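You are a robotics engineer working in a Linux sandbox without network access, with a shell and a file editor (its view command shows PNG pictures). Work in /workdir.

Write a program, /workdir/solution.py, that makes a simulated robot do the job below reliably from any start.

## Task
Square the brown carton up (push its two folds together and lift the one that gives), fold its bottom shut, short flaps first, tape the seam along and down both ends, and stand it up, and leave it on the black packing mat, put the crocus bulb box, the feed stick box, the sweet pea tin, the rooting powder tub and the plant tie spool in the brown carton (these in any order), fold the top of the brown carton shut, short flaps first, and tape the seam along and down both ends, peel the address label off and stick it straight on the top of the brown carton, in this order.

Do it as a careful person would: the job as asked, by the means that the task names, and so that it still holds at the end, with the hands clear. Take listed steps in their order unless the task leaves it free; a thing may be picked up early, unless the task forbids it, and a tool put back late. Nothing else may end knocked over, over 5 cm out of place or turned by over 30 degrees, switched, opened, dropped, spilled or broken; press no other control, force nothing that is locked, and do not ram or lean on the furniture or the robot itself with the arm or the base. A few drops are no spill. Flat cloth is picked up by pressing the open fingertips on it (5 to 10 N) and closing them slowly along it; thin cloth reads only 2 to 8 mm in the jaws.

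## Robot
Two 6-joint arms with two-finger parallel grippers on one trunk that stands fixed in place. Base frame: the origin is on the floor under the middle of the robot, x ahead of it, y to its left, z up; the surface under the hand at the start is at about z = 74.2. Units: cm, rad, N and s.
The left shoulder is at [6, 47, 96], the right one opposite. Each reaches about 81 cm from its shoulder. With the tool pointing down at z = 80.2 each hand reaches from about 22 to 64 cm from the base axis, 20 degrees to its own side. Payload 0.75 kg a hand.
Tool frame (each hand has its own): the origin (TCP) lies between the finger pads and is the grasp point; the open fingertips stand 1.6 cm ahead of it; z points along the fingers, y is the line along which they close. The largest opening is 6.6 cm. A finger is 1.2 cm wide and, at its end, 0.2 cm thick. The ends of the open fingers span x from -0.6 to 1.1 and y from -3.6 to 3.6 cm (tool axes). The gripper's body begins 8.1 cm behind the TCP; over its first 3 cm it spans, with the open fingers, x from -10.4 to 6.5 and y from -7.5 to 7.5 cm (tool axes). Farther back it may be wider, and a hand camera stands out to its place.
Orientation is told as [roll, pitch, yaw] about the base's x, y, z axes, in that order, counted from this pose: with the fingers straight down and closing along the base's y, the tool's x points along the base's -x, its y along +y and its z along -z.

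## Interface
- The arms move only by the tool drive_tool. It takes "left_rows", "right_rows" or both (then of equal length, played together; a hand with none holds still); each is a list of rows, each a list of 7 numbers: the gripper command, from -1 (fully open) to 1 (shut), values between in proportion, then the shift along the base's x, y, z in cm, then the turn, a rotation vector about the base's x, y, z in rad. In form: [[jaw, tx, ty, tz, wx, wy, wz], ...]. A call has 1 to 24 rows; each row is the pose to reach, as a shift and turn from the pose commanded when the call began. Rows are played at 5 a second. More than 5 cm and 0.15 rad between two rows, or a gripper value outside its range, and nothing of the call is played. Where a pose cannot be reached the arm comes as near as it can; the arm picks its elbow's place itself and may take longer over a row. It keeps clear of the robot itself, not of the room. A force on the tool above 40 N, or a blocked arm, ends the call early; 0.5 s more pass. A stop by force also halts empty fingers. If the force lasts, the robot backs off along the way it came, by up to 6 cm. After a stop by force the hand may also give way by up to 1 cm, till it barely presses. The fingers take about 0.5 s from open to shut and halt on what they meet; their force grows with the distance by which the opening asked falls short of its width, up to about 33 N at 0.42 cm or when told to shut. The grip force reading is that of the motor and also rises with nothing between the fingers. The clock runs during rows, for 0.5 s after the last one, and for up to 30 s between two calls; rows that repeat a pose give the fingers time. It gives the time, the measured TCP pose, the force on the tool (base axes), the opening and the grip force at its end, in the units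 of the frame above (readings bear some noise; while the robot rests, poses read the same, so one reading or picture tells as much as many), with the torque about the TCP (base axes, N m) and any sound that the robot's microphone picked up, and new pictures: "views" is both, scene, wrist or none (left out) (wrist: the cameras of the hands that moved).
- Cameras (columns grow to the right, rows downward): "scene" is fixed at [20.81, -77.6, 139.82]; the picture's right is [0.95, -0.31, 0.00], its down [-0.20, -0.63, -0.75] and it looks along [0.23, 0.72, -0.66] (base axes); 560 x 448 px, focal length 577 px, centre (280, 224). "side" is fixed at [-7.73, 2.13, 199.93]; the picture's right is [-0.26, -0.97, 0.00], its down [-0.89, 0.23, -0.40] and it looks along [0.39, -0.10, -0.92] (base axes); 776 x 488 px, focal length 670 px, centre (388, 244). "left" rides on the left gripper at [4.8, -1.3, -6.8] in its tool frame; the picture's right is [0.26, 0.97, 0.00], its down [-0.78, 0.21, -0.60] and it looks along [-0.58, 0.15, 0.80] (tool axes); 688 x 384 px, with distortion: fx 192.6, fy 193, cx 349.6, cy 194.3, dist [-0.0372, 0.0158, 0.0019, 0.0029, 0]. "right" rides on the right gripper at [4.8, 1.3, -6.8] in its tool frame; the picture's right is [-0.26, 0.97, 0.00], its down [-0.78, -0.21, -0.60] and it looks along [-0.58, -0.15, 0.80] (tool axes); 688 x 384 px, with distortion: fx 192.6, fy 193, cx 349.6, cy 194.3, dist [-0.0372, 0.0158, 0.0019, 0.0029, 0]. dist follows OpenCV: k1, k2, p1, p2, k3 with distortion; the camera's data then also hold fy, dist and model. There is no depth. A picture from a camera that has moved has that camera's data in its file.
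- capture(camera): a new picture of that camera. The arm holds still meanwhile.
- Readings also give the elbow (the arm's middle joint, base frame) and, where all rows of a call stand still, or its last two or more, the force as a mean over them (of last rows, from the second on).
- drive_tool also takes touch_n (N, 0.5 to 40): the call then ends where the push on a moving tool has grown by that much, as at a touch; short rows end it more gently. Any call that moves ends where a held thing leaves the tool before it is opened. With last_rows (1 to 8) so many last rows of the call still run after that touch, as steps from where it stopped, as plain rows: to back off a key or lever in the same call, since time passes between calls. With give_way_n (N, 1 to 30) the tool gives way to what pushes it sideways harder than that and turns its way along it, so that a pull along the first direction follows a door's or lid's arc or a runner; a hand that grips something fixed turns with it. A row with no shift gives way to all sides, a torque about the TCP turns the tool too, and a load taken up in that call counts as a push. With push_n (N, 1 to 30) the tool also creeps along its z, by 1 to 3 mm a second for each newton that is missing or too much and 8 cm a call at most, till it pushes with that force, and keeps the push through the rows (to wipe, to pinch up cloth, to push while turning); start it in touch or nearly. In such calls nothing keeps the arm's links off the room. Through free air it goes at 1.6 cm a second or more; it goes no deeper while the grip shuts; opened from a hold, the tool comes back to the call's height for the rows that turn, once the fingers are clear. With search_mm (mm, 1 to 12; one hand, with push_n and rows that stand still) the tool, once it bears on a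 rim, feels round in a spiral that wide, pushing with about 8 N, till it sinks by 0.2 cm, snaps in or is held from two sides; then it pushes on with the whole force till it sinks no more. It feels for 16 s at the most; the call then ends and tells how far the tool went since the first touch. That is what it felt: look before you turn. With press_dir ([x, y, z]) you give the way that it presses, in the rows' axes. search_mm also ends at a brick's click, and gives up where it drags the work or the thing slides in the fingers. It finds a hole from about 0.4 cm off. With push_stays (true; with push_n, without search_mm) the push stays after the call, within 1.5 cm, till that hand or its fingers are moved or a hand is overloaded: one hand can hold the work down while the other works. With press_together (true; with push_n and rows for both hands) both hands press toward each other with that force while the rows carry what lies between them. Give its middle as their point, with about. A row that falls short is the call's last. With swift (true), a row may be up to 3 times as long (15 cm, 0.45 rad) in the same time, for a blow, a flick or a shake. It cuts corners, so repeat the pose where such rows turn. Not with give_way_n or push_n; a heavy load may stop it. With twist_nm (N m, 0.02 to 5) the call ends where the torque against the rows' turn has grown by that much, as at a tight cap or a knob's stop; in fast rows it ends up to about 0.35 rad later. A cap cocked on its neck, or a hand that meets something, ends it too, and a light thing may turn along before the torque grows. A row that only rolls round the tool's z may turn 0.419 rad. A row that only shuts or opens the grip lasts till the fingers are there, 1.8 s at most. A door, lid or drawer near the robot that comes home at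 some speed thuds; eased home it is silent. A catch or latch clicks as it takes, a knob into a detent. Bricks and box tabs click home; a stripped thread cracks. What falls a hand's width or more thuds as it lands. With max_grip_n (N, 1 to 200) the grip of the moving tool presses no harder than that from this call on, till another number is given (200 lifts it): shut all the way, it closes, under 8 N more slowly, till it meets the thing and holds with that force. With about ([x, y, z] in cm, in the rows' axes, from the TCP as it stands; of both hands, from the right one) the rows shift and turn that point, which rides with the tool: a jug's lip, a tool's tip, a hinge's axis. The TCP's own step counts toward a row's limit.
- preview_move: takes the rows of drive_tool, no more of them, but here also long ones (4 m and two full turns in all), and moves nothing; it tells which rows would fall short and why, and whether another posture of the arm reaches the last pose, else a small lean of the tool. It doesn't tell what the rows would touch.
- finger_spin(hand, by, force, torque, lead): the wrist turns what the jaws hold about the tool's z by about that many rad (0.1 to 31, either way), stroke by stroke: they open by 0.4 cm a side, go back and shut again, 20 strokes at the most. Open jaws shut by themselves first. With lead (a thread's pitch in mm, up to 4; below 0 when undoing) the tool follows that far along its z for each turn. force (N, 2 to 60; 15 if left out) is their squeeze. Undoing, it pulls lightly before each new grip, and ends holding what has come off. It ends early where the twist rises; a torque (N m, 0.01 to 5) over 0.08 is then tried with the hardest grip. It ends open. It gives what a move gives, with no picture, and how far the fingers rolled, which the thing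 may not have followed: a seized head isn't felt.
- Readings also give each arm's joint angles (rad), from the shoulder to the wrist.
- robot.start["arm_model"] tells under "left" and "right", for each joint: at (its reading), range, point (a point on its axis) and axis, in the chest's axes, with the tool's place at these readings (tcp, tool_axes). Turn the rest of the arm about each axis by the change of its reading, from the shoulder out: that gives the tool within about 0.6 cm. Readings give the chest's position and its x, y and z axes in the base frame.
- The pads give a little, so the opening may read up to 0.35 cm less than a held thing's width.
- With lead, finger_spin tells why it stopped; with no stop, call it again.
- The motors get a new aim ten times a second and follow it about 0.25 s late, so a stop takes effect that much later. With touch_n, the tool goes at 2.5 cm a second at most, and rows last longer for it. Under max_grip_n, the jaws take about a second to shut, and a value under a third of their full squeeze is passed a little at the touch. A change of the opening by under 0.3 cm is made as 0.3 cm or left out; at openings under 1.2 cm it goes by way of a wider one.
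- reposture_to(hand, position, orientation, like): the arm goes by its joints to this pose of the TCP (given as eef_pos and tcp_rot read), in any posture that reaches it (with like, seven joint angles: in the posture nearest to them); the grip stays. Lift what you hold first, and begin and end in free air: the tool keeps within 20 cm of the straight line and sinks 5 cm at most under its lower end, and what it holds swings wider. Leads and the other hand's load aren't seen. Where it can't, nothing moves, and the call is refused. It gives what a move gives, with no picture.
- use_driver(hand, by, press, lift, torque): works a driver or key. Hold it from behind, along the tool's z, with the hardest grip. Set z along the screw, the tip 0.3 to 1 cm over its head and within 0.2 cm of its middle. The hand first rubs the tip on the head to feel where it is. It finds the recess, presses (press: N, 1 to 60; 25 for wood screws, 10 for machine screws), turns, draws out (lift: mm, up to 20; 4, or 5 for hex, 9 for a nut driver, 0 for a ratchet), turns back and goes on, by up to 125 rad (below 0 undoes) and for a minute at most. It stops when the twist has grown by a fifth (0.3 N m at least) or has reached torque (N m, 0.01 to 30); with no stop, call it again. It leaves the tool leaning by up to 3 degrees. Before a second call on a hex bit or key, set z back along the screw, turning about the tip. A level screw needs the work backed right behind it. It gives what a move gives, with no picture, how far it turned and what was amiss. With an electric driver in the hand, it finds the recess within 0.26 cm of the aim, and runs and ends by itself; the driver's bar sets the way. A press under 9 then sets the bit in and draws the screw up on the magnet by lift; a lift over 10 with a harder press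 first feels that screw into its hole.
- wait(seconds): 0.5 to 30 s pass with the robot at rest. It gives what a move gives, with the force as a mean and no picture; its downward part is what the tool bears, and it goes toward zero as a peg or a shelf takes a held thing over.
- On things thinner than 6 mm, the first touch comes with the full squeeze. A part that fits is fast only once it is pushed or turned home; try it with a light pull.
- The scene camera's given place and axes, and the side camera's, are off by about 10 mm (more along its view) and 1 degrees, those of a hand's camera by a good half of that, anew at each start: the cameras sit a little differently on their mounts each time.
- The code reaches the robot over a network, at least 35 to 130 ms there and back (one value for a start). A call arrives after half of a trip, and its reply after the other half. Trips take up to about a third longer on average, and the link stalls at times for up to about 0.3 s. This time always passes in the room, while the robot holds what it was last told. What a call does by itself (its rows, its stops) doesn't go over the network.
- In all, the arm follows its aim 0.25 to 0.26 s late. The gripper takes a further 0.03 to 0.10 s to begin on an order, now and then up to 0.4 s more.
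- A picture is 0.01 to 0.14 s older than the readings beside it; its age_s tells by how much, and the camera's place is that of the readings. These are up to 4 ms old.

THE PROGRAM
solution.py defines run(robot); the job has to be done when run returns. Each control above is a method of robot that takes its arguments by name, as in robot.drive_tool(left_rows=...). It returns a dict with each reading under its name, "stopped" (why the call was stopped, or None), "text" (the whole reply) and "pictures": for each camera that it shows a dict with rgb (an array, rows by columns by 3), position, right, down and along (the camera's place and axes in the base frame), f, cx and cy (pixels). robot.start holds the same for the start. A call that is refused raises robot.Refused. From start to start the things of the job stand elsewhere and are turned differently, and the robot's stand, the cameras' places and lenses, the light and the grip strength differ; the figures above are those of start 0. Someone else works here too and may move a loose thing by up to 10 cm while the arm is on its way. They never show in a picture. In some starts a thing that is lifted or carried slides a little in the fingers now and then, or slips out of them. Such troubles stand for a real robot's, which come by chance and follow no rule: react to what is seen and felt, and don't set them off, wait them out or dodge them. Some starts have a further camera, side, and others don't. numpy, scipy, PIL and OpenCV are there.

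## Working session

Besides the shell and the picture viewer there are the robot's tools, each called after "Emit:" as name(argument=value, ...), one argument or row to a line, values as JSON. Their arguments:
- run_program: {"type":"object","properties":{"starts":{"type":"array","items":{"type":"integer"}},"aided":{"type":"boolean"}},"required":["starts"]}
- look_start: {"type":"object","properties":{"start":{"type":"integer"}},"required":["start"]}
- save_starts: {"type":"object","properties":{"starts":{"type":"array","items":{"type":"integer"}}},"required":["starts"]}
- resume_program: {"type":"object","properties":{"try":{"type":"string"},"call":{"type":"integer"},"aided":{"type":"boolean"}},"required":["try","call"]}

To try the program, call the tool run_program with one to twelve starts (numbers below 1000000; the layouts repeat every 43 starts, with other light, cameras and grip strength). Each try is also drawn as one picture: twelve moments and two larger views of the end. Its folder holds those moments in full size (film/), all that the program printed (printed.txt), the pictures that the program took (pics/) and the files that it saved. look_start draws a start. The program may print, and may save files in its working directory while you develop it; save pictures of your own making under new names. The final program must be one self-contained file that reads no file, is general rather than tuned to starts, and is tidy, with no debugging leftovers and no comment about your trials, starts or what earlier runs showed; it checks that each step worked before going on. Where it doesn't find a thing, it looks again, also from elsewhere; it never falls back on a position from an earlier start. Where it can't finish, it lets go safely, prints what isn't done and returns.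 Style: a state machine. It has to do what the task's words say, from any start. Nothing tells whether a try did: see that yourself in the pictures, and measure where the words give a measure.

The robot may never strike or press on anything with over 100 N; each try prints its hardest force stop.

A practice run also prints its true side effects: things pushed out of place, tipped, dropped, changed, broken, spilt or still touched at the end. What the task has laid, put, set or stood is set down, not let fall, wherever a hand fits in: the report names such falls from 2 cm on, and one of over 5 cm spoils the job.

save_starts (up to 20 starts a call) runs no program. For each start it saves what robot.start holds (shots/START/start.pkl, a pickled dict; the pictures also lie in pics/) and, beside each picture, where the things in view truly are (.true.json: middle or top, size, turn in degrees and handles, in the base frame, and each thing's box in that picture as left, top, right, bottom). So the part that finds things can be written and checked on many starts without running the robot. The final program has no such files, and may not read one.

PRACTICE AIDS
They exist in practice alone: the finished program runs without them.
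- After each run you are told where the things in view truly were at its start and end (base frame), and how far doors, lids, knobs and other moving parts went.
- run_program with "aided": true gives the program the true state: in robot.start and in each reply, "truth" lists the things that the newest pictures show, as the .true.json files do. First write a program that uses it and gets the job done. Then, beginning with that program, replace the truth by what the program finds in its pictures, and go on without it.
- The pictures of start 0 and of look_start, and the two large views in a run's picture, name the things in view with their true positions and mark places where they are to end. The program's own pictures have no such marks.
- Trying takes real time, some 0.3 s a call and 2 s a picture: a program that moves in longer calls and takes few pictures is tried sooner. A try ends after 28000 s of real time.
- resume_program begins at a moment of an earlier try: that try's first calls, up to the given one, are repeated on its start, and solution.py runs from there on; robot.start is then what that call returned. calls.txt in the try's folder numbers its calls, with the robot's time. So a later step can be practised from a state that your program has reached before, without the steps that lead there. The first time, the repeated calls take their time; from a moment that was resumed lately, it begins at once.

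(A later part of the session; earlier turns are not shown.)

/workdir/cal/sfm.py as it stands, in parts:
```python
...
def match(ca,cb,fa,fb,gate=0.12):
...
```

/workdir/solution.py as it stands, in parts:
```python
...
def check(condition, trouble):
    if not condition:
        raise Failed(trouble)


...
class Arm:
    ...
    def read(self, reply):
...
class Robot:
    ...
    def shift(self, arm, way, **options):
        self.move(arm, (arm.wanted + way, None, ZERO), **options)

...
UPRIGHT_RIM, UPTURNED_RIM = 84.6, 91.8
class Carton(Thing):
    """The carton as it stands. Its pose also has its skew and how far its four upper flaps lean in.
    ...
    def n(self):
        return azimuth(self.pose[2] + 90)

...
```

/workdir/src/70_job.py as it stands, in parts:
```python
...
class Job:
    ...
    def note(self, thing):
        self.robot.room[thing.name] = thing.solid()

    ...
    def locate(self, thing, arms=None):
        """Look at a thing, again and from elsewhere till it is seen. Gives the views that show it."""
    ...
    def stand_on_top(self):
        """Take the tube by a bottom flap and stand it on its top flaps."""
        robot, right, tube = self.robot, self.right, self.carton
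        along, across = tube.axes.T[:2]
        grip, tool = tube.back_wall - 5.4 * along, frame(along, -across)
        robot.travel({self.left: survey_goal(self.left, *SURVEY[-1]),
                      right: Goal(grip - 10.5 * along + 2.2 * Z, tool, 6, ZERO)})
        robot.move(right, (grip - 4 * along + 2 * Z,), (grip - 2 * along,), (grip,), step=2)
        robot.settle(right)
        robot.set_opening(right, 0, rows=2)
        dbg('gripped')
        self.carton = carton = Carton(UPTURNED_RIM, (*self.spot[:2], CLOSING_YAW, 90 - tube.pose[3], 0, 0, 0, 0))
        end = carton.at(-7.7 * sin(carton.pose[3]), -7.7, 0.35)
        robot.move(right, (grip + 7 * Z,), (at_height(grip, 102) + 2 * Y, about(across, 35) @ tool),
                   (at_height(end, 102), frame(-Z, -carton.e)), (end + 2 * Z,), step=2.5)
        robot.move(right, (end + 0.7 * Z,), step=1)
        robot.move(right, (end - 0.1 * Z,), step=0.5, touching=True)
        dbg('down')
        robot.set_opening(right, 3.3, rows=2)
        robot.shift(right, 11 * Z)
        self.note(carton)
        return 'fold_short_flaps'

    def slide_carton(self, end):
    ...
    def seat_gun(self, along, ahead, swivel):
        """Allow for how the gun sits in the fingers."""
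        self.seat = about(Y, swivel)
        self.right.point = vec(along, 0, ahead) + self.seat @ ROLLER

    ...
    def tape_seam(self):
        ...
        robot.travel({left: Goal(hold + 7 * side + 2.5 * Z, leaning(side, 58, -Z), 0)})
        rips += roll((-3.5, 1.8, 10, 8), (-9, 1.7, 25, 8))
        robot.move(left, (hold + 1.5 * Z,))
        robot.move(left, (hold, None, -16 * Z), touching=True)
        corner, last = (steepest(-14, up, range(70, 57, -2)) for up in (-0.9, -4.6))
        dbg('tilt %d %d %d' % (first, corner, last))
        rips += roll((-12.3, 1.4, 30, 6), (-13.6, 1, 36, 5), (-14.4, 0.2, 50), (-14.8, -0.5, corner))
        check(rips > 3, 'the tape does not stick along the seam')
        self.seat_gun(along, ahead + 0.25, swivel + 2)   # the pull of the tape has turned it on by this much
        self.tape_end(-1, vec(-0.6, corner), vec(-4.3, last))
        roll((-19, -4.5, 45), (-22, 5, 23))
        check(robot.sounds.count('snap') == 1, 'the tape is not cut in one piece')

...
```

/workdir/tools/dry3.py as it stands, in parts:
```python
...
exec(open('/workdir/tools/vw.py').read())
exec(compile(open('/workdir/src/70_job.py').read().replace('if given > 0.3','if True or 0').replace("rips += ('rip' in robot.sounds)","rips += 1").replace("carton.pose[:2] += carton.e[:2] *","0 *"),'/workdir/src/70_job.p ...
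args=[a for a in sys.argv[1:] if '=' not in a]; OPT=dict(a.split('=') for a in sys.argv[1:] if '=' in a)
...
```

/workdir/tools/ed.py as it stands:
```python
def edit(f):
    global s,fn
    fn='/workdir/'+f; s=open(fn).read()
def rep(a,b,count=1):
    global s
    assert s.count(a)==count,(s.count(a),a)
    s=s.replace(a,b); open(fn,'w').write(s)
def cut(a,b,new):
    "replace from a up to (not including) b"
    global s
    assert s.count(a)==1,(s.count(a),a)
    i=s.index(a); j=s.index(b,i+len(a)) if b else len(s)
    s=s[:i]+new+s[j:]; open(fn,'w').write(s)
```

```bash
cd /workdir; grep -h "label\|REACH" runs/20[12]*/log.txt | cut -c1-150 | grep -v dab; echo; for r in $(seq 150 200); do for d in runs/${r}_start*; do [ -f $d/log.txt ] && grep -E "^[a-z_]+: " $d/log.txt | sort | uniq -c | sed "s|^|${d#runs/} |"; done; done 2>/dev/null | cut -c1-120
```

```text
== #630 t1117 r19 put_label_on
#634 see label [ 61.7 -32.1   0.1] q1.7 moved 0.1 None
#label [ 62.  -32.1   0.8] 0.11153161040436427
== #664 t1168 r51 press_label
#685 see label [ 40.1 -12.3  14.6] q2.2 moved 0.2 None
== #625 t1056 r16 put_label_on
#629 see label [ 62.  -26.4   0.6] q1.7 moved 0.0 None
#label [ 62.2 -26.5   0.4] 0.04038427394146338
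== #659 t1107 r48 press_label
#680 see label [40.1 -6.  14.5] q2.2 moved 0.3 None

172_start45       6 fold_short_flaps: a short flap still stands
172_start51       1 make_room: the crocus bulb box has moved
172_start57       2 seal: the tape does not catch on an end wall
172_start57       4 seal: the tape does not stick to an end wall
172_start59       1 make_room: the crocus bulb box has moved
172_start59       1 seal: the tape does not stick to an end wall
172_start60       6 pack: the plant tie spool is not where it was
172_start61       1 put_gun_away: the left arm cannot reach [49. -4. 98.]
172_start61       1 seal: the tape does not stick along the seam
172_start61       2 seal: the tape does not stick to an end wall
172_start62       6 fold_short_flaps: a short flap still stands
172_start63       1 pack: an arm was stopped (stopped in row 1 (left hand): the held thing left the tool; the commanded 
172_start63       1 pack: the feed stick box has moved
172_start63       1 pack: the sweet pea tin has moved
172_start63       1 seal: the tape does not catch on an end wall
172_start63       1 seal: the tape does not stick along the seam
172_start64       1 pack: an arm was stopped (stopped in row 3 (left hand): the held thing left the tool; the commanded 
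172_start64       1 pack: the feed stick box has moved
172_start64       1 seal: the roller finds no end wall
172_start64       5 seal: the tape gun is not to be seen
172_start64       2 square_up: a finger slipped over a fold
172_start65       1 make_room: a finger has landed on the feed stick box
172_start65       1 make_room: the feed stick box has moved
184_start57       1 seal: the tape does not stick to the far wall
186_start61       3 seal: the tape gun sits askew in the hand
191_start57       2 seal: the tape does not stick along the seam
191_start57       2 seal: the tape does not stick to the far wall
191_start57       2 seal: the tape is not cut in one piece
192_start64       1 seal: the tape is not cut in one piece
196_start66       1 square_up: a finger slipped over a fold
196_start78       2 make_room: the crocus bulb box has moved
197_start61       1 seal: the tape gun sits askew in the hand
198_start66       1 pack: the plant tie spool has moved
198_start69       2 pack: the sweet pea tin has moved
198_start70       8 make_room: no hand gets at the plant tie spool
198_start70       1 make_room: the plant tie spool has moved
198_start71       1 pack: the feed stick box has moved
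198_start72       1 seal: the tape gun sits askew in the hand
198_start73       8 seal: a long flap has sprung up
198_start74       2 pack: the feed stick box has moved
198_start81       1 seal: the tape is not cut in one piece
198_start82       1 pack: the sweet pea tin has moved
198_start82       1 pack: the sweet pea tin is not in the hand
200_start45       1 put_gun_away: the left arm cannot reach [50. -3. 91.]
200_start57       1 put_gun_away: the left arm cannot reach [50. -3. 91.]
200_start57       1 seal: the tape is not cut in one piece
200_start60       1 make_room: the rooting powder tub is not where it was
200_start62       1 put_label_on: an arm was stopped (out of reach)
200_start62       7 put_label_on: the label is not to be seen
200_start73       8 seal: a long flap has sprung up
200_start76       1 seal: a long flap has sprung up
200_start76       1 seal: the tape gun sits askew in the hand
200_start78       1 make_room: the rooting powder tub is not where it was
200_start78       1 put_label_on: an arm was stopped (out of reach)
200_start78       7 put_label_on: the label is not to be seen
200_start86       1 put_label_on: an arm was stopped (out of reach)
200_start86       7 put_label_on: the label is not to be seen
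200_start86       1 square_up: a finger slipped over a fold
```

```bash
cd /workdir; grep -B7 -A6 "left the tool; the comm\|is not in the hand" runs/172_start63/log.txt runs/172_start64/log.txt runs/198_start82/log.txt -h | cut -c1-170 | grep -v "see carton" | head -70
```

```text
== #122 t184 r298 stand_on_top
== #132 t210 r312 fold_short_flaps
  #145 MOVED brown carton by [ 0.2 -1.3 -0.6 -1.   0. ] in fold_short_flaps>fold_short_flap
  #155 STOP stopped in row 1 (right hand): the held thing left the tool; the commanded pose is now the measured one
  #158 MOVED brown carton by [-0.7  1.   0.   4.   0. ] in fold_short_flaps>fold_short_flap
== #163 t264 r346 seal
  #166 MOVED brown carton by [-0.8 -0.9  0.   0.   0. ] in seal>fold_long_flaps
#180 see tape gun [ 66.5 -50.2   0.7] q1.7 moved 0.1 None
--
#378 lifted r [ 0.  -0.1 -0.5] w5.32 rel[ 0.5 -0.1  0.5] z81.0 yaw49 tilt1 sn[-22.    9.4]
#383 set r [-0.1 -0.2  0. ] w5.32 rel[ 0.6 -0.   0.4] z78.1 yaw-48 tilt12 sn[ 0.5 -2.8]
#386 left r [ 0.  -0.2 -0.6] w6.52 rel[  0.1  -0.3 -19.5] z76.9 yaw-48 tilt0 sn[ 0.4 -3.3]
== #386 t668 r615 pack
#389 see sweet pea tin [ 52.7  11.  -16.8] q1.8 moved 0.2 ([53.0, 11.1, 75.1], -16.0, 0)
#394 astride (0, 0, 0) l [ 0.2 -0.1  0.1] w6.52 rel[0.1 0.2 0.2] z75.1 yaw-16 tilt0 sn[-6.4 23.9]
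#396 lifted l [-0.3 -0.  -0.5] w5.02 rel[ 0.2  0.1 -0.4] z78.9 yaw-17 tilt1 sn[-6.7 23.6]
  #397 STOP stopped in row 1 (left hand): the held thing left the tool; the commanded pose is now the measured one
pack: an arm was stopped (stopped in row 1 (left hand): the held thing left the tool; the commanded pose is now the measured one)
#407 see sweet pea tin [ 51.6  10.  -45. ] q1.6 moved 1.5 ([51.9, 10.1, 75.1], -46.0, 0)
pack: the sweet pea tin has moved
#419 see sweet pea tin [ 51.6  10.  -46. ] q1.8 moved 0.0 ([51.9, 10.1, 75.1], -46.0, 0)
#423 astride (0, 0, 0) l [-0.  -0.1  0.2] w6.60 rel[0.3 0.2 0.1] z75.1 yaw-46 tilt0 sn[-6.4 22.4]
#425 lifted l [-0.2  0.1 -0.8] w4.89 rel[0.4 0.  0.5] z79.5 yaw-46 tilt0 sn[-6.6 22.2]
#431 set l [-0.   0.2  0.2] w4.89 rel[ 0.5  0.1 -0. ] z75.1 yaw-130 tilt1 sn[-22.4   9.6]
--
#529 astride (0, -20, 0) r [ 0.3 -0.1 -0. ] w6.60 rel[0.3 0.2 0. ] z76.0 yaw-28 tilt0 sn[-22.1   8.5]
#531 lifted r [-0.2 -0.2 -1.2] w4.32 rel[0.6 0.1 0. ] z79.8 yaw-27 tilt1 sn[-22.1   8.2]
#537 set r [0.1 0.  0.8] w4.32 rel[ 0.5 -0.1  0. ] z82.7 yaw-141 tilt6 sn[0.5 3.6]
#540 left r [-0.1 -0.  -0.5] w6.60 rel[  0.7  -0.1 -15. ] z81.5 yaw-143 tilt0 sn[0.5 3.6]
== #540 t915 r801 fold_short_flaps
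  #549 MOVED brown carton by [ 0.8  0.3 -0.3  4.   0. ] in fold_short_flaps>fold_short_flap
  #550 STOP stopped in row 1 (right hand): the held thing left the tool; the commanded pose is now the measured one
  #563 STOP stopped in row 1 (right hand): the held thing left the tool; the commanded pose is now the measured one
== #571 t970 r851 seal
  #574 MOVED brown carton by [-0.4 -1.2  0.   1.   0. ] in seal>fold_long_flaps
#588 see tape gun [ 66.8 -50.3   0.7] q1.7 moved 0.4 None
#lags 12.099999999999996 [-4 -4 -3 -3 -3  0  2]
--
#368 astride (0, -15, 0) r [0.  0.1 0.2] w6.55 rel[ 0.1 -0.4  0.4] z75.4 yaw-115 tilt0 sn[-22.6   9.9]
#370 lifted r [-0.   0.3 -1.1] w4.33 rel[ 0.2 -0.4  0.4] z79.1 yaw-116 tilt1 sn[-22.7  10. ]
#376 set r [ 0.1 -0.1  0.3] w4.33 rel[-0.2  0.2  0.4] z77.2 yaw132 tilt16 sn[-0.1  3.4]
#379 left r [ 0.1 -0.3 -0.5] w6.60 rel[ -0.1   0.4 -19.2] z76.5 yaw133 tilt3 sn[-0.1  3.5]
== #379 t638 r606 pack
#382 see crocus bulb box [ 33.1  27.2 -88.7] q2.4 moved 0.1 ([33.4, 27.2, 76.0], -89.0, 0)
#386 astride (0, 0, 0) l [ 0.1 -0.   0.2] w6.60 rel[ 0.2  0.  -0.2] z76.0 yaw-89 tilt0 sn[-30.3  22.2]
  #388 STOP stopped in row 3 (left hand): the held thing left the tool; the commanded pose is now the measured one
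pack: an arm was stopped (stopped in row 3 (left hand): the held thing left the tool; the commanded pose is now the measured one)
#399 see crocus bulb box [ 33.2  27.4 -88.7] q2.4 moved 0.2 ([33.5, 27.4, 76.0], -89.0, 0)
#403 astride (0, 0, 0) l [-0.1  0.1  0.1] w6.57 rel[ 0.4 -0.1 -0.1] z76.0 yaw-89 tilt0 sn[-30.4  22.4]
#405 lifted l [-0.   0.1 -0.1] w5.31 rel[ 0.3 -0.2 -0.1] z80.8 yaw-89 tilt0 sn[-30.3  22.3]
#408 set l [-0.   0.   0.2] w5.31 rel[ 0.2 -0.  -0.1] z76.2 yaw-131 tilt0 sn[-23.7   8.3]
#411 left l [ 0.  -0.1  0.1] w6.51 rel[ 0.1  0.1 -4.9] z76.2 yaw-131 tilt0 sn[-23.8   8.3]
== #411 t683 r629 pack
--
#539 see plant tie spool [27.4 12.7 65. ] q2.2 moved 0.3 ([27.7, 12.7, 76.2], -31.0, 0)
#544 astride (0, -15, 0) r [ 0.1 -0.1 -0. ] w6.60 rel[0.2 0.1 0.2] z76.2 yaw-31 tilt0 sn[-23.5   6.8]
#546 lifted r [-0.4 -0.1 -1.4] w4.33 rel[ 0.4 -0.   0.4] z80.0 yaw-31 tilt1 sn[-23.6   6.5]
#551 set r [-0.   0.2  0.6] w4.33 rel[ 0.1 -0.1  0.3] z82.8 yaw-144 tilt6 sn[-0.   3.4]
#554 left r [-0.2 -0.1 -0.2] w6.60 rel[  0.5   0.3 -15.3] z81.5 yaw-145 tilt0 sn[0.  3.6]
== #554 t920 r804 fold_short_flaps
  #564 STOP stopped in row 1 (right hand): the held thing left the tool; the commanded pose is now the measured one
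  #577 STOP stopped in row 1 (right hand): the held thing left the tool; the commanded pose is now the measured one
== #585 t976 r850 seal
  #588 MOVED brown carton by [ 0.  -1.  -0.1  4.   0. ] in seal>fold_long_flaps
#602 see tape gun [ 57.2 -40.4   5. ] q1.7 moved 0.5 None
  #611 MOVED brown carton by [-2.8  1.6  0.  -8.   0. ] in seal>tape_seam>travel
seal: the roller finds no end wall
  #634 STOP stopped in row 9 (right hand): the held thing left the tool; the commanded pose is now the measured one
  #651 MOVED brown carton by [ 2.  0.  0. 10.  0.] in seal>straighten>slide_carton
#673 see tape gun [ 47.1 -43.2  36. ] q0.0 moved 10.4 None
```

```bash
cd /workdir; cat src/10_geometry.py src/40_cameras.py
```

```text
"""Set up a flat carton, tape its bottom, pack it, tape its top and label it, with two arms.

Units are cm, N and s. Angles are in degrees, except those of the joints and rotation vectors.
The file goes from geometry over arm control and vision to the state machine of the job.
"""
from collections import namedtuple
from contextlib import suppress
from itertools import product

import cv2
import numpy as np
from scipy.spatial.transform import Rotation

# ---------------------------------------------------------------------------- geometry

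X, Y, Z = np.eye(3)
ZERO = np.zeros(3)
DOWN = np.diag([-1.0, 1.0, -1.0])       # the tool's axes with the fingers straight down


class Failed(Exception):
    """A step did not work."""


class Unreachable(Failed):
    """An arm has no way to a pose."""


def check(condition, trouble):
    if not condition:
        raise Failed(trouble)


def vec(*values):
    return np.array(values, float)


def norm(v):
    return float(np.linalg.norm(v))


def unit(v):
    return np.asarray(v, float) / norm(v)


def cos(angle):
    return np.cos(np.radians(angle))


def sin(angle):
    return np.sin(np.radians(angle))


def wrap(angle, period=360.0):
    return (angle + period / 2) % period - period / 2


def azimuth(angle):
    """The level direction at that angle from the x axis."""
    return vec(cos(angle), sin(angle), 0)


def heading(v):
    return float(np.degrees(np.arctan2(v[1], v[0])))


def at_height(point, z):
    return vec(point[0], point[1], z)


def rotation(rotvec):
    return cv2.Rodrigues(np.asarray(rotvec, float))[0]


def rotvec_of(matrix):
    return Rotation.from_matrix(matrix).as_rotvec()


def about(axis, angle):
    return rotation(unit(axis) * np.radians(angle))


def frame(z, x):
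    """Axes whose z is given and whose x is as near to the given one as it can be."""
    z = unit(z)
    x = unit(x - z * (x @ z))
    return np.column_stack([x, np.cross(z, x), z])


def leaning(side, angle, camera):
    """Tool axes with the fingers down, the hand leaning to `side` and its camera toward `camera`."""
    return frame(-Z * cos(angle) - side * sin(angle), camera)


def between(a, b, share):
    """The pose that lies by that share on the way from pose a to pose b."""
    return a[0] + (b[0] - a[0]) * share, rotation(rotvec_of(b[1] @ a[1].T) * share) @ a[1]


# ---------------------------------------------------------------------------- kinematics

SIGN = {'left': -1.0, 'right': 1.0}
UPPER_ARM, FOREARM, HAND = vec(5.955, 0, 30), 30.0, 19.98
JOINT_RANGE = np.array([[-3.054, 3.054], [-1.815, 1.222], [0.035, 3.107],
                        [-3.054, 3.054], [-1.833, 2.199], [-3.054, 3.054]])
TIP = vec(0, 0, 1.6)                    # between the fingertips, in tool axes
FULL_WIDTH = 6.6


class Linkage:
    """The geometry of one arm: its shoulder's place and axes, and by how much its joints read too low."""

    def __init__(self, side):
        self.sign = SIGN[side]
        self.shoulder, self.axes, self.offset = vec(6, -47 * self.sign, 96), np.eye(3), np.zeros(6)

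    def chain(self, q):
        """The TCP, the tool's axes, and each joint's axis and place, at the joint readings q."""
        s, q = self.sign, q + self.offset
        base = self.axes @ rotation(Z * s * q[0])
        upper = base @ rotation(Y * q[1])
        fore = upper @ rotation(Y * q[2])
        twisted = fore @ rotation(Z * s * q[3])
        tool = twisted @ rotation(Y * q[4]) @ rotation(Z * s * q[5])
        elbow = self.shoulder + upper @ UPPER_ARM
        wrist = elbow + fore[:, 2] * FOREARM
        axes = np.array([s * base[:, 2], base[:, 1], base[:, 1], s * fore[:, 2], twisted[:, 1], s * tool[:, 2]])
        places = np.array([self.shoulder, self.shoulder, elbow, wrist, wrist, wrist])
        return wrist + tool[:, 2] * HAND, tool, axes, places

    def forward(self, q):
        return self.chain(q)[:2]

    def jacobian(self, q, point=ZERO):
        """How a point of the tool shifts and how the tool turns with each joint."""
        p, tool, axes, places = self.chain(q)
        return np.vstack([np.cross(axes, p + tool @ point - places).T, axes.T])

    def inverse(self, p, tool, near=None, bend=1):
        """Joint readings for a pose: those nearest to `near`, else those with the wrist bent as told."""
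        s, upper, knee = self.sign, norm(UPPER_ARM), np.arctan2(UPPER_ARM[0], UPPER_ARM[2])
        wrist = (p - tool[:, 2] * HAND - self.shoulder) @ self.axes
        opening = (wrist @ wrist - upper ** 2 - FOREARM ** 2) / (2 * upper * FOREARM)
        if abs(opening) > 1:
            return None
        elbow = np.arccos(opening)
        swing = np.arctan2(wrist[1], wrist[0])
        lift = (np.arctan2(np.hypot(wrist[0], wrist[1]), wrist[2])
                - np.arctan2(FOREARM * np.sin(elbow), upper + FOREARM * np.cos(elbow)))
        m = (self.axes @ rotation(Z * swing) @ rotation(Y * (lift + elbow))).T @ tool
        first = vec(s * swing, lift - knee, elbow + knee, s * np.arctan2(m[1, 2], m[0, 2]),
                    np.arccos(np.clip(m[2, 2], -1, 1)), s * np.arctan2(m[2, 1], -m[2, 0]))
        second = first * [1, 1, 1, 1, -1, 1] + [0, 0, 0, np.pi, 0, np.pi]
        both = [wrap(q - self.offset, 2 * np.pi) for q in (first, second)]
        if near is None:
            return both[0 if bend > 0 else 1]
        return min((near + wrap(q - near, 2 * np.pi) for q in both), key=lambda q: np.abs(q - near).sum())

    def posture(self, p, tool, bend, spare=0.05):
        """Joint readings for a pose that keep away from limits and from a stretched elbow or wrist."""
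        q = self.inverse(p, tool, bend=bend)
        return q if margin(q) > spare and q[2] > 0.35 + 4 * spare and q[4] * bend > 0.05 + 3 * spare else None


def margin(q):
    """How far the joints are from the ends of their ranges."""
    return -1.0 if q is None else min((q - JOINT_RANGE[:, 0]).min(), (JOINT_RANGE[:, 1] - q).min())


# ---------------------------------------------------------------------------- cameras

TABLE_Z, MAT_Z = 74.0, 74.2
STAND = Solid((0, 0, 76), (41, 120, 12))
FINGER_HULL = np.array([[x, y, z] for xs, ys, z in (((-.75, .75), (-.1, .4), 1.75), ((-4.5, 2.9), (-.1, 4), -8.1))
                        for x in xs for y in ys])


class View:
    """A picture without distortion, the camera that took it, and the part that the robot hides."""

    def __init__(self, name, picture, arms):
        self.name = name
        self.matrix = np.array([[picture['f'], 0, picture['cx'] - 0.5],
                                [0, picture.get('fy', picture['f']), picture['cy'] - 0.5], [0, 0, 1]])
        distortion = np.array(picture.get('dist', np.zeros(5)), float)
        self.rgb = cv2.undistort(np.ascontiguousarray(picture['rgb']), self.matrix, distortion)
        self.size = self.rgb.shape[:2]
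        self.inside = cv2.undistort(np.full(self.size, 255, np.uint8), self.matrix, distortion) == 255
        self.arms = {arm.side: (arm.true, arm.q, arm.width) for arm in arms}
        self.place = self.axes = self.open = self.gains = self.colours = None

    def homogeneous(self, points):
        return (points - self.place) @ (self.axes @ self.matrix.T)

    def pixels(self, points):
        h = self.homogeneous(points)
        return h[..., :2] / np.maximum(h[..., 2:], 1e-3)

    def own_rays(self, pixels):
        rays = np.concatenate([pixels, np.ones(pixels.shape[:-1] + (1,))], -1) @ np.linalg.inv(self.matrix).T
        return rays / np.linalg.norm(rays, axis=-1, keepdims=True)

    def on_level(self, pixels, z):
        """Where the pixels' rays meet the height z; far away if they don't."""
        rays = self.own_rays(pixels) @ self.axes.T
        return self.place + rays * ((z - self.place[2]) / np.minimum(rays[..., 2:], -1e-3))

    def sample(self, image, points):
        """The image's values at those of the points that are in open view, and which these are."""
        u, v = self.pixels(points).round().astype(int).T
        seen = (u >= 0) & (v >= 0) & (u < self.size[1]) & (v < self.size[0]) & (self.homogeneous(points)[:, 2] > 1)
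        seen[seen] = self.open[v[seen], u[seen]]
        return image[v[seen], u[seen]], seen

    def cover(self, mask, corners):
        """Set the mask where the convex hull of the corners shows."""
        shares = np.linspace(0, 1, 12)[:, None, None, None]
        points = (corners[:, None] * shares + corners * (1 - shares)).reshape(-1, 3)
        points = points[self.homogeneous(points)[:, 2] > 0.4]
        if len(points):
            cv2.fillConvexPoly(mask, cv2.convexHull(self.pixels(points).round().astype(np.int32)), 1)

    def mask_robot(self):
        hidden = np.zeros(self.size, np.uint8)
        self.cover(hidden, STAND.corners())
        for side, (linkage, q, width) in self.arms.items():
            p, tool, _, (shoulder, _, elbow, wrist, _, _) = linkage.chain(q)
            for way in (1, -1):
                self.cover(hidden, p + ((FINGER_HULL + Y * width / 2) * [1, way, 1]) @ tool.T)
            if side != self.name:
                for x, y, z in (((-4, 4), 7.8, (-8, -12)), ((-10.8, 7), 3.8, (-7.5, -14)), ((3, 7), 3.8, (-6, -9))):
                    self.cover(hidden, p + np.array([[a, b, c] for a in x for b in (-y, y) for c in z]) @ tool.T)
                cube = np.vstack([np.eye(3), -np.eye(3), CUBE * 1.15])
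                for a, b, radius in ((p - 15 * tool[:, 2], wrist, 4.6), (wrist, elbow, 5.2), (elbow, shoulder, 7)):
                    self.cover(hidden, np.vstack([a + radius * cube, b + radius * cube]))
        self.open = self.inside & (cv2.dilate(hidden, np.ones((5, 5))) == 0)


class Eyes:
    """Takes pictures and knows where the cameras truly are."""

    def __init__(self, robot):
        self.robot = robot
        self.mounts = {}                # a hand's camera in tool axes, a fixed one in the base frame
        for name, picture in robot.link.start['pictures'].items():
            place = vec(*picture['position'])
            axes = frame(picture['along'], vec(*picture['right']))
            for arm in robot.arms:
                if arm.side == name:
                    place, axes = (place - arm.p) @ arm.tool, arm.tool.T @ axes
            self.mounts[name] = (place, axes)
        self.fixed = [name for name in self.mounts if name not in SIGN]
        self.gains = {}                 # against each camera's colour cast

    def look(self, *names):
        views = [View(name, self.robot.call('capture', camera=name)['pictures'][name], self.robot.arms)
                 for name in names]
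        return self.prepare(views)

    def prepare(self, views):
        for view in views:
            self.put(view)
            view.mask_robot()
            view.gains = self.gains.get(view.name)
        return views

    def put(self, view):
        """Place the view's camera. Returns how it shifts and turns with its mount, joints and shoulder."""
        view.place, view.axes = place, axes = self.mounts[view.name]
        if view.name not in SIGN:
            return np.eye(6)
        linkage, q, _ = view.arms[view.name]
        p, tool = linkage.forward(q)
        view.place, view.axes = p + tool @ place, tool @ axes
        by_shoulder = np.eye(6)
        by_shoulder[:3, 3:] = np.cross(np.eye(3), view.place - linkage.shoulder).T
        return np.hstack([np.kron(np.eye(2), tool), linkage.jacobian(q, place), by_shoulder])

    def calibrate(self, views):
        """Adjust the arms' geometry and the camera mounts till the views agree on their common features.

        Returns for each camera how many of its features then agree.
        """
        view_of, point_of, rays = feature_tracks(views)
        spread = {name: np.repeat([0.5, 0.008, 0.04, 0.04, 0.4, 0.01] if name in SIGN else [1.2, 0.02], 3)
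                  for name in self.mounts}
        ends = np.cumsum([len(values) for values in spread.values()])
        span = {name: slice(end - len(spread[name]), end) for name, end in zip(spread, ends)}
        prior = 1 / np.concatenate(list(spread.values())) ** 2
        total, points = np.zeros(len(prior)), None
        for turn in range(24):
            links = np.zeros((len(views), 6, len(prior)))
            for link, view in zip(links, views):
                link[:, span[view.name]] = self.put(view)
            places = np.array([view.place for view in views])[view_of]
            seen = np.einsum('kij,kj->ki', np.array([view.axes for view in views])[view_of], rays)
            focal = np.array([view.matrix[0, 0] for view in views])[view_of]
            if points is None:
                points = triangulate(point_of, places, seen)
            change, points, errors = bundle_step(points, point_of, places, seen, focal, links[view_of],
                                                 prior, total, tolerance=max(0.6, 14 * 0.75 ** turn))
            total += change
            for name, (place, axes) in self.mounts.items():
                own = change[span[name]]
                self.mounts[name] = (place + own[:3], rotation(own[3:6]) @ axes)
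            for arm in self.robot.arms:
                arm.correct(change[span[arm.side]][6:])
        self.prepare(views)
        self.gains = {name: colour_cast([view for view in views if view.name == name]) for name in self.mounts}
        self.prepare(views)
        names = np.array([view.name for view in views])[view_of]
        return {name: int(((names == name) & (errors < 1.5)).sum()) for name in self.mounts}


def features(view):
    """Rays and descriptors of the picture's SIFT features."""
    grey = cv2.createCLAHE(2.0, (4, 4)).apply(cv2.cvtColor(view.rgb, cv2.COLOR_RGB2GRAY))
    mask = cv2.erode(view.open.astype(np.uint8), np.ones((7, 7)))
    keys, descriptors = cv2.SIFT_create(0, 4, 0.025, 12, 1.3, enable_precise_upscale=True).detectAndCompute(grey, mask)
    best = np.argsort([-key.response for key in keys])[:1600]
    descriptors = np.sqrt(descriptors[best] / descriptors[best].sum(1, keepdims=True))
    return view.own_rays(np.array([keys[k].pt for k in best])), descriptors


def matches(a, b, rays_a, descriptors_a, rays_b, descriptors_b):
    """Pairs of features that look alike and fit the geometry of the two views."""
    base = unit(b.place - a.place)
    seen_a, seen_b = (rays_a @ a.axes.T).astype(np.float32), (rays_b @ b.axes.T).astype(np.float32)
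    normals = np.cross(base, seen_a).astype(np.float32)
    normals /= np.linalg.norm(normals, axis=1, keepdims=True)
    distance = 2 - 2 * descriptors_a @ descriptors_b.T
    distance[(np.abs(normals @ seen_b.T) > 0.13) | ((seen_a @ base)[:, None] < seen_b @ base - 0.13)] = 4
    i, j = np.arange(len(distance)), distance.argmin(1)
    mutual, best = distance.argmin(0)[j] == i, distance[i, j]
    distance[i, j] = 4
    good = mutual & (best < 0.68 * distance.min(1)) & (best < 0.3)
    i, j = i[good], j[good]
    if len(i) < 12:
        return []
    _, fits = cv2.findEssentialMat(rays_a[i, :2] / rays_a[i, 2:], rays_b[j, :2] / rays_b[j, 2:], np.eye(3),
                                   cv2.RANSAC, 0.99, 0.006, 100)
    return [] if fits is None or fits.sum() < 10 else list(zip(i[fits[:, 0] > 0], j[fits[:, 0] > 0]))


def feature_tracks(views):
    """For each sighting of a feature that several views share: the view, the feature and the ray."""
    found, track_of = [features(view) for view in views], {}
    for a, first in enumerate(views):
        for b, second in enumerate(views[:a]):
            if norm(first.place - second.place) > 1:
                for i, j in matches(first, second, *found[a], *found[b]):
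                    joined = track_of.get((a, i), {(a, i)}) | track_of.get((b, j), {(b, j)})
                    track_of.update(dict.fromkeys(joined, joined))
    tracks = [sorted(track) for key, track in track_of.items()
              if key == min(track) and len({view for view, _ in track}) == len(track)]
    if not tracks:
        raise Failed('the pictures have nothing in common')
    sightings = [(view, k, found[view][0][i]) for k, track in enumerate(tracks) for view, i in track]
    return [np.array(column) for column in zip(*sightings)]


def sum_by(index, values):
    total = np.zeros((index.max() + 1,) + values.shape[1:])
    np.add.at(total, index, values)
    return total


def triangulate(point_of, places, rays):
    across = np.eye(3) - rays[:, :, None] * rays[:, None]
    return np.linalg.solve(sum_by(point_of, across + 5e-4 * np.eye(3)),
                           sum_by(point_of, across @ places[..., None] + 5e-4 * (places + 40 * rays)[..., None]))[..., 0]


def bundle_step(points, point_of, places, rays, focal, links, prior, total, tolerance):
    """One robust Gauss-Newton step of a bundle adjustment; points near the table are drawn onto it."""
    way = points[point_of] - places
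    distance = np.linalg.norm(way, axis=1)
    way /= distance[:, None]
    misfit = (way - rays) * focal[:, None]
    errors = np.linalg.norm(misfit, axis=1)
    root = 1 / np.hypot(tolerance, errors)
    by_point = (np.eye(3) - way[:, :, None] * way[:, None]) * (root * focal / distance)[:, None, None]
    by_turn = np.cross(np.eye(3), rays[:, None]) * (root * focal)[:, None, None]
    by_model = np.concatenate([-by_point, by_turn], 2) @ links
    misfit *= root[:, None]
    height = points[:, 2] - TABLE_Z
    on_table = 0.3 / ((0.3 * tolerance) ** 2 + height ** 2) * (np.abs(height) < tolerance)
    inverses = np.linalg.inv(sum_by(point_of, by_point @ by_point) + 2e-3 * np.eye(3)
                             + on_table[:, None, None] * np.outer(Z, Z))
    pull = sum_by(point_of, by_point @ misfit[..., None])[..., 0] + (on_table * height)[:, None] * Z
    coupling = sum_by(point_of, by_point @ by_model)
    reduced = (inverses @ coupling).reshape(-1, len(prior))
    by_model = by_model.reshape(-1, len(prior))
    change = -np.linalg.solve(by_model.T @ by_model - coupling.reshape(-1, len(prior)).T @ reduced + np.diag(prior),
                              by_model.T @ misfit.ravel() - reduced.T @ pull.ravel() + prior * total)
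    return change, points - (inverses @ (pull + coupling @ change)[..., None])[..., 0], errors
```

```bash
cd /workdir; cat src/50_vision.py; cat tmp/look.py
```

```text
# ---------------------------------------------------------------------------- vision

COLOURS = {
    'table': [(123, 137, 110), (150, 166, 135), (100, 112, 92), (72, 84, 66), (168, 174, 148)],
    'twine': [(78, 117, 69), (50, 76, 40), (94, 145, 85), (130, 195, 115)],
    'dark': [(90, 94, 98), (60, 60, 62), (28, 28, 28), (138, 144, 152), (115, 114, 114), (70, 76, 90)],
    'pale': [(238, 242, 240), (212, 226, 238), (192, 190, 180), (160, 158, 150), (222, 220, 208)],
    'card': [(239, 209, 162), (207, 179, 139), (243, 236, 190), (220, 208, 171), (175, 142, 105),
             (140, 112, 80), (105, 83, 60), (205, 165, 118), (72, 56, 40), (255, 254, 210), (255, 254, 230)],
    'tape': [(205, 146, 65), (229, 168, 88), (164, 112, 50), (238, 187, 108), (120, 80, 34)],
    'yellow': [(130, 115, 48), (179, 159, 62), (235, 222, 105), (235, 234, 152), (210, 195, 85)],
    'red': [(200, 78, 71), (235, 95, 84), (220, 114, 110), (229, 143, 142), (150, 60, 52), (255, 160, 155),
            (255, 190, 185), (255, 212, 208)],
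    'purple': [(143, 116, 185), (162, 126, 214), (99, 78, 133), (74, 56, 100), (197, 176, 226)],
    'blue': [(93, 134, 206), (59, 88, 141), (141, 174, 224), (50, 75, 118)],
}
LEVELS = 48


def colour_table():
    """For each of LEVELS^3 colours, how likely it is each of the named ones."""
    def lab(rgb):
        return cv2.cvtColor(np.float32(rgb)[None] / 255, cv2.COLOR_RGB2Lab)[0] * np.float32([0.5, 1, 1])
    steps = (np.arange(LEVELS) + 0.5) * 256 / LEVELS
    grid = lab(np.stack(np.meshgrid(steps, steps, steps, indexing='ij'), -1).reshape(-1, 3))
    distances = np.array([np.linalg.norm(grid[:, None] - lab(samples), axis=2).min(1) for samples in COLOURS.values()])
    odds = np.exp((distances.min(0) - distances) / 1.5)
    return dict(zip(COLOURS, odds / odds.sum(0)))


LIKELY = colour_table()


def colour_cast(views):
    """Gains that give the table, the greenest large thing in one camera's views, its usual hue."""
    grid = np.stack(np.meshgrid(np.arange(28, 60.0), np.arange(-50, 45.0), [TABLE_Z]), -1).reshape(-1, 3)
    colours = np.vstack([view.sample(cv2.blur(view.rgb, (5, 5)), grid)[0] for view in views]) + 1.0
    colours = colours[(colours[:, 1] > 70) & (colours[:, 1] < 190)]
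    if len(colours) < 50:
        return np.ones(3)
    green = np.log(colours) @ [-0.5, 1, -0.5]
    gains = COLOURS['table'][0] / np.median(colours[green > np.quantile(green, 0.6)], 0)
    return gains / gains[1]


def evidence(view, palette):
    """For each pixel how well it fits the palette {colour: -1 to 1}; colours not named count -1."""
    if view.colours is None:
        rgb = cv2.GaussianBlur(view.rgb, (0, 0), 0.7)
        levels = np.minimum(rgb * np.where(np.maximum(rgb, rgb[..., 1:2]) < 250, view.gains, 1) * (LEVELS / 256), LEVELS - 1)
        view.colours = levels.astype(int) @ [LEVELS ** 2, LEVELS, 1]
    return sum(LIKELY[name] * palette.get(name, -1) for name in COLOURS)[view.colours]


class Silhouettes:
    """Sums one view's evidence over outlines, for many candidate poses at a time, in square cm."""

    def __init__(self, view, palette, on_bench):
        self.view = view
        rays = view.own_rays(np.stack(np.meshgrid(*map(np.arange, view.size[::-1])), -1))
        world = rays @ view.axes.T
        before_wall = world[..., 0] * (view.place[2] - TABLE_Z) < -world[..., 2] * (BACK_WALL - view.place[0])
        weight = rays[..., 2] ** 3 / view.matrix[0, 0] ** 2 * (view.open & before_wall if on_bench else view.inside)
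        self.sums = [np.pad(np.cumsum(image, 1), ((0, 0), (1, 1))) for image in (weight * evidence(view, palette), weight)]

    def __call__(self, faces, rows_wanted, layers=1):
        """faces: candidates x faces x 4 corners x 3. Gives the evidence and, if asked, the area in view."""
        height, width = self.view.size
        corners = self.view.homogeneous(faces)
        top, bottom = 0, height
        if corners[..., 2].min() > 0.5:
            v = corners[..., 1] / corners[..., 2]
            top, bottom = int(np.clip(v.min(), 0, height)), int(np.clip(v.max() + 1, 0, height))
        stride = max(1, (bottom - top) // rows_wanted)
        rows = np.arange(top + stride // 2, bottom, stride)
        lines = np.cross(corners, np.roll(corners, -1, 2))
        lines *= np.sign((lines[:, :, :1] * corners[:, :, 2:3]).sum(-1, keepdims=True))
        a, b, c = np.moveaxis(lines, (3, 2), (0, 1))[:, :, :, None]
        a = np.where(np.abs(a) < 1e-6, 1e-6, a)
        cuts = np.float32(-b / a) * np.float32(rows)[:, None] + np.float32(0.5 - c / a)
        starts = np.where(a > 0, cuts, 0).max(0).clip(0, width)
        ends = np.sort(np.where(a < 0, cuts, width).min(0).clip(starts, width))
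        starts = np.sort(starts)
        starts[..., 1:] = np.maximum(starts[..., 1:], ends[..., :-1])
        limits = np.stack([ends, starts])
        index = limits.astype(int)
        share, index = limits - index, index + rows[:, None] * (width + 2)
        scale = stride * norm(faces.mean((0, 1, 2)) - self.view.place) ** 2
        totals = [(sums.take(index) * (1 - share) + sums.take(index + 1) * share).sum((2, 3)) for sums in self.sums[:layers]]
        return np.array([(total[0] - total[1]) * scale for total in totals])


BACK_WALL = 82.0


def fit(views, palettes, shapes, guess, spread, on_bench=True, rounds=16):
    """Fit a model's outlines to the views by the cross-entropy method.

    shapes(candidates) gives the faces of each part of the model; palettes has the parts' colours.
    Returns the best candidate, by how much each part then stands out (0 to 1), and its area in view.
    """
    parts = [[Silhouettes(view, palette, on_bench) for view in views] for palette in palettes]
    guess, spread, rng = vec(*guess), vec(*spread), np.random.default_rng(0)
    count = 16 + 8 * len(guess)
    weights = np.log(count // 4 + 0.5) - np.log(np.arange(count // 4) + 1)
    weights /= weights.sum()
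    mean, scatter = np.zeros(len(guess)), np.eye(len(guess))
    for turn in range(rounds):
        noise = rng.normal(size=(count * (3 if turn == 0 else 1) // 2, len(guess))) @ np.linalg.cholesky(scatter).T
        tries = mean + np.vstack([noise, -noise])
        scores = sum(judge(faces, 30 + 8 * turn)[0] for judges, faces in zip(parts, shapes(guess + tries * spread))
                     for judge in judges) - 0.15 * (tries ** 2).sum(1)
        steps = tries[np.argsort(-scores)[:len(weights)]] - mean
        mean, scatter = mean + weights @ steps, 0.3 * scatter + 0.7 * (steps.T * weights) @ steps
    best = guess + mean * spread
    contrasts, areas = [], []
    for judges, faces in zip(parts, shapes(best[None])):
        grown = np.concatenate([faces + 1.2 * azimuth(angle) for angle in range(0, 360, 60)], 1)
        inner, outer = (sum(judge(outline, 200, 2)[:, 0] for judge in judges) for outline in (faces, grown))
        contrasts.append((inner[0] / (inner[1] + 1) - (outer[0] - inner[0]) / (outer[1] - inner[1] + 1)) / 2)
        areas.append(inner[1])
    return best, np.array(contrasts), np.array(areas)


def likely_places(views, palettes, heights, size, box, taken, count):
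    """The free places in box (x0, x1, y0, y1) round which, seen from above, most of the colours show."""
    xs, ys = np.arange(box[0], box[1], 0.5), np.arange(box[2], box[3], 0.5)
    score = 0
    for palette, z in zip(palettes, heights):
        grid = np.stack(np.meshgrid(xs, ys, [z], indexing='ij'), -1).reshape(-1, 3)
        total, seen = np.zeros(len(grid)), np.full(len(grid), 0.5)
        for view in views:
            values, visible = view.sample(evidence(view, {max(palette, key=palette.get): 1}), grid)
            total[visible] += values + 1
            seen[visible] += 1
        for solid in taken:
            total[solid.distance(grid * [1, 1, 0] + (TABLE_Z + 0.6) * Z) < 0.5] = 0
        score = score + np.log(cv2.GaussianBlur((total / seen).reshape(len(xs), -1), (0, 0), size / 1.5) + 0.02)
    places = []
    for _ in range(count):
        i, j = np.unravel_index(score.argmax(), score.shape)
        places.append(vec(xs[i], ys[j]))
        score[np.hypot(xs[:, None] - xs[i], ys - ys[j]) < size] = -np.inf
    return places


def block(x, y, z):
    """The six faces of a box with the given ranges."""
    ring = ((0, 0), (0, 1), (1, 1), (1, 0))
    return np.array([[(x[k], y[i], z[j]) for i, j in ring] for k in (0, 1)]
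                    + [[(x[i], y[k], z[j]) for i, j in ring] for k in (0, 1)]
                    + [[(x[i], y[j], z[k]) for i, j in ring] for k in (0, 1)], float)


def drum(radius, z, sides=8):
    """Faces that cover an upright cylinder with the range z."""
    rim = np.array([azimuth(360 * k / sides) for k in range(sides)]) * radius * (1 + 1.6 / sides ** 2)
    half = sides // 2
    return np.array([rim[[k, k + 1, -k - 2, -k - 1]] + height * Z for k in range(half - 1) for height in z]
                    + [rim[[k, k + half, k + half, k]] + np.outer(np.repeat(z, 2), Z) for k in range(half)])


def posed(faces, poses):
    """Faces (one set, or one for each pose) turned and shifted by poses (x, y, yaw, ...)."""
    x, y, yaw = (poses[:, k, None, None] for k in range(3))
    u, v, w = np.moveaxis(faces, -1, 0)
    return np.stack([x + cos(yaw) * u - sin(yaw) * v, y + sin(yaw) * u + cos(yaw) * v, w + 0 * x], -1)


def x_ends(self,name):
    robot,c=self.robot,self.carton; ims=[]
    for arm,s in ((self.right,1),(self.left,-1))[bool(self.in_hand):]:
        t=c.at(11.3*s,0,-3); goals=[]
        for dip,turn,roll,d in product((30,45,20,55),(0,30,-30),(-X,-Z,Y,-Y,X),(20,25)):
            sight=-(s*azimuth(c.pose[2]+turn)*cos(dip)+Z*sin(dip))
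            g=Goal(t-d*sight,frame(sight,roll)@about(Y,15),point=self.eyes.mounts[arm.side][0])
            if robot.clearance(arm,g)>2.5: goals.append(g); break
        if not goals: print('no view',s); ims.append(np.zeros((300,300,3),np.uint8)); continue
        try: robot.travel({arm:goals[0]})
        except Failed as e: print('no view',e); ims.append(np.zeros((300,300,3),np.uint8)); continue
        v=self.eyes.look(arm.side)[0]
        u,w=v.pixels(t[None])[0].astype(int); im=cv2.copyMakeBorder(v.rgb[:,:,::-1].copy(),200,200,200,200,0)
        ims.append(cv2.resize(im[w+115:w+285,u+115:u+285],(300,300),interpolation=cv2.INTER_CUBIC))
    cv2.imwrite(name,np.hstack(ims))
_ct=Job.check_tape
def check_tape(self):
    nxt=_ct(self); x_ends(self,'ends_%s.png'%{'turn_over':'bottom','slide_over':'top','seal':'short%d'%LINK.n}[nxt]); return nxt
Job.check_tape=check_tape
def x_seal(self):
    self.attempt=0
    try: self.seal()
    except Failed as e:
        print('FAILED',e)
        for arm in self.right,self.left: self.draw_back(arm)
    else: self.robot.move(self.left, (None, None, ZERO), (self.left.wanted + 6 * self.carton.n + 5 * Z,))
    if self.in_hand: self.robot.travel({self.right:Goal(*self.on_seam(22,8,-10)[:2],0,ROLLER)})
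    LINK.capture(camera='scene'); x_ends(self,'ends.png')
    return 'done'
def in_hand():
    LINK.capture(camera='right'); g=T('red tape gun'); R=JOB.right
    if not g: return '-'
    h=(vec(*g['handles'][0])-R.p)@R.tool; c=(vec(*g['centre'])-R.p)@R.tool; d=c-h
    return 'h%s c%s lean %.1f w%.2f'%(h,c,np.degrees((d[2]-0.23)/9.35),R.width)
_tg=Job.take_gun
def take_gun(self):
    _tg(self); print('#%d inhand'%LINK.n,in_hand(),'roll',self.handle_roll())
Job.take_gun=take_gun
_os=Job.tape_end
def tape_end(self,end,heights,tilt):
    if end<0: print('#%d inhand'%LINK.n,in_hand())
    _os(self,end,heights,tilt)
Job.tape_end=tape_end
_seat=TapeGun.seat
def seat(views,arm):
    r=_seat(views,arm); print('#%d looked %.1f x%.1fz%.1f'%(LINK.n,-r[2],r[0],r[1]),in_hand())
    out=[]
    for v in views:
        d=dict(vars(v)); d['rgb']=cv2.imencode('.png',v.rgb)[1]; d['open']=np.packbits(v.open); d['inside']=np.packbits(v.inside); d['colours']=None; d['arms']=None; out.append(d)
    pickle.dump(('s','C',out,T('red tape gun'),arm.p,arm.tool,JOB.carton.pose,JOB.carton.rim,arm.width),open('seat%03d.pkl'%LINK.n,'wb'))
    return r
TapeGun.seat=staticmethod(seat)
```

```bash
cd /workdir; grep -h " gripped " runs/1[4-7]*/log.txt | sed -E 's/.* r\[[^]]*\] F\[[^]]*\] (w[0-9.]+).*/\1/' | sort | uniq -c; cat > tmp/e.py <<'EOF'
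exec(open('tools/ed.py').read()); edit('src/70_job.py')
rep("""        robot, right, tube = self.robot, self.right, self.carton
        along""","""        robot, right, tube = self.robot, self.right, self.carton
        if self.attempt:
            self.locate(tube)
        along""")
rep("""        self.carton = carton = Carton(UPTURNED_RIM,""","""        check(0.1 < right.width < 0.8, 'the bottom flap is not in the hand')
        carton = Carton(UPTURNED_RIM,""")
rep("""        robot.shift(right, 11 * Z)
        self.note(carton)
        return 'fold_short_flaps'""","""        robot.shift(right, 11 * Z)
        self.carton = carton
        self.note(carton)
        return 'fold_short_flaps'""")
rep("""        self.seat_gun(along, ahead + 0.25, swivel + 2)   # the pull of the tape has turned it on by this much
""","""        self.seat_gun(along, ahead + 0.25, swivel + 2)   # the pull of the tape turns the gun in the fingers
""")
EOF
python3 tmp/e.py
cat > mkfinal <<'EOF'
#!/usr/bin/env python3
import glob,re,os,py_compile
os.chdir('/workdir')
src=''.join(open(f).read().rstrip('\n')+'\n\n\n' for f in sorted(glob.glob('src/*.py'))).rstrip('\n')+'\n'
src=''.join(l for l in src.splitlines(True) if not re.match(r"\s*((good_|gun_)?dbg\(|print\('#)",l))
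assert 'dbg' not in src
open('solution.py','w').write(src); py_compile.compile('solution.py',doraise=True)
print(len(src.splitlines()),'lines')
EOF
chmod +x mkfinal; ./mkfinal; python3 -m pyflakes solution.py 2>&1 | head; python3 - <<'EOF'
import ast,re
src=open('/workdir/solution.py').read(); t=ast.parse(src)
names=re.findall(r'[A-Za-z_]\w*',src)
from collections import Counter
c=Counter(names)
print('once:',[n.name for n in ast.walk(t) if isinstance(n,(ast.FunctionDef,ast.ClassDef)) and c[n.name]==1])
print('const once:',[n for n in c if n.isupper() and c[n]==1])
for f in ast.walk(t):
    if isinstance(f,ast.FunctionDef):
        st={n.id for n in ast.walk(f) if isinstance(n,ast.Name) and isinstance(n.ctx,ast.Store)}|{a.arg for a in f.args.args}
        ld={n.id for n in ast.walk(f) if isinstance(n,ast.Name) and isinstance(n.ctx,ast.Load)}
        if st-ld-{'_','self'}: print(f.name,st-ld-{'_','self'})
at=Counter(n.attr for n in ast.walk(t) if isinstance(n,ast.Attribute) and isinstance(n.ctx,ast.Load))
print('attrs never read:',{n.attr for n in ast.walk(t) if isinstance(n,ast.Attribute) and isinstance(n.ctx,ast.Store) and n.attr not in at})
print(max(map(len,src.splitlines())), sum(len(l)>125 for l in src.splitlines()))
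EOF
```

```text
2201 lines
python3.13: No module named pyflakes
once: ['run', 'on_level', '__call__']
const once: ['SIFT', 'COLOR_RGB2GRAY', 'RANSAC']
pack {'robot'}
attrs never read: {'grip', 'push'}
143 13
```

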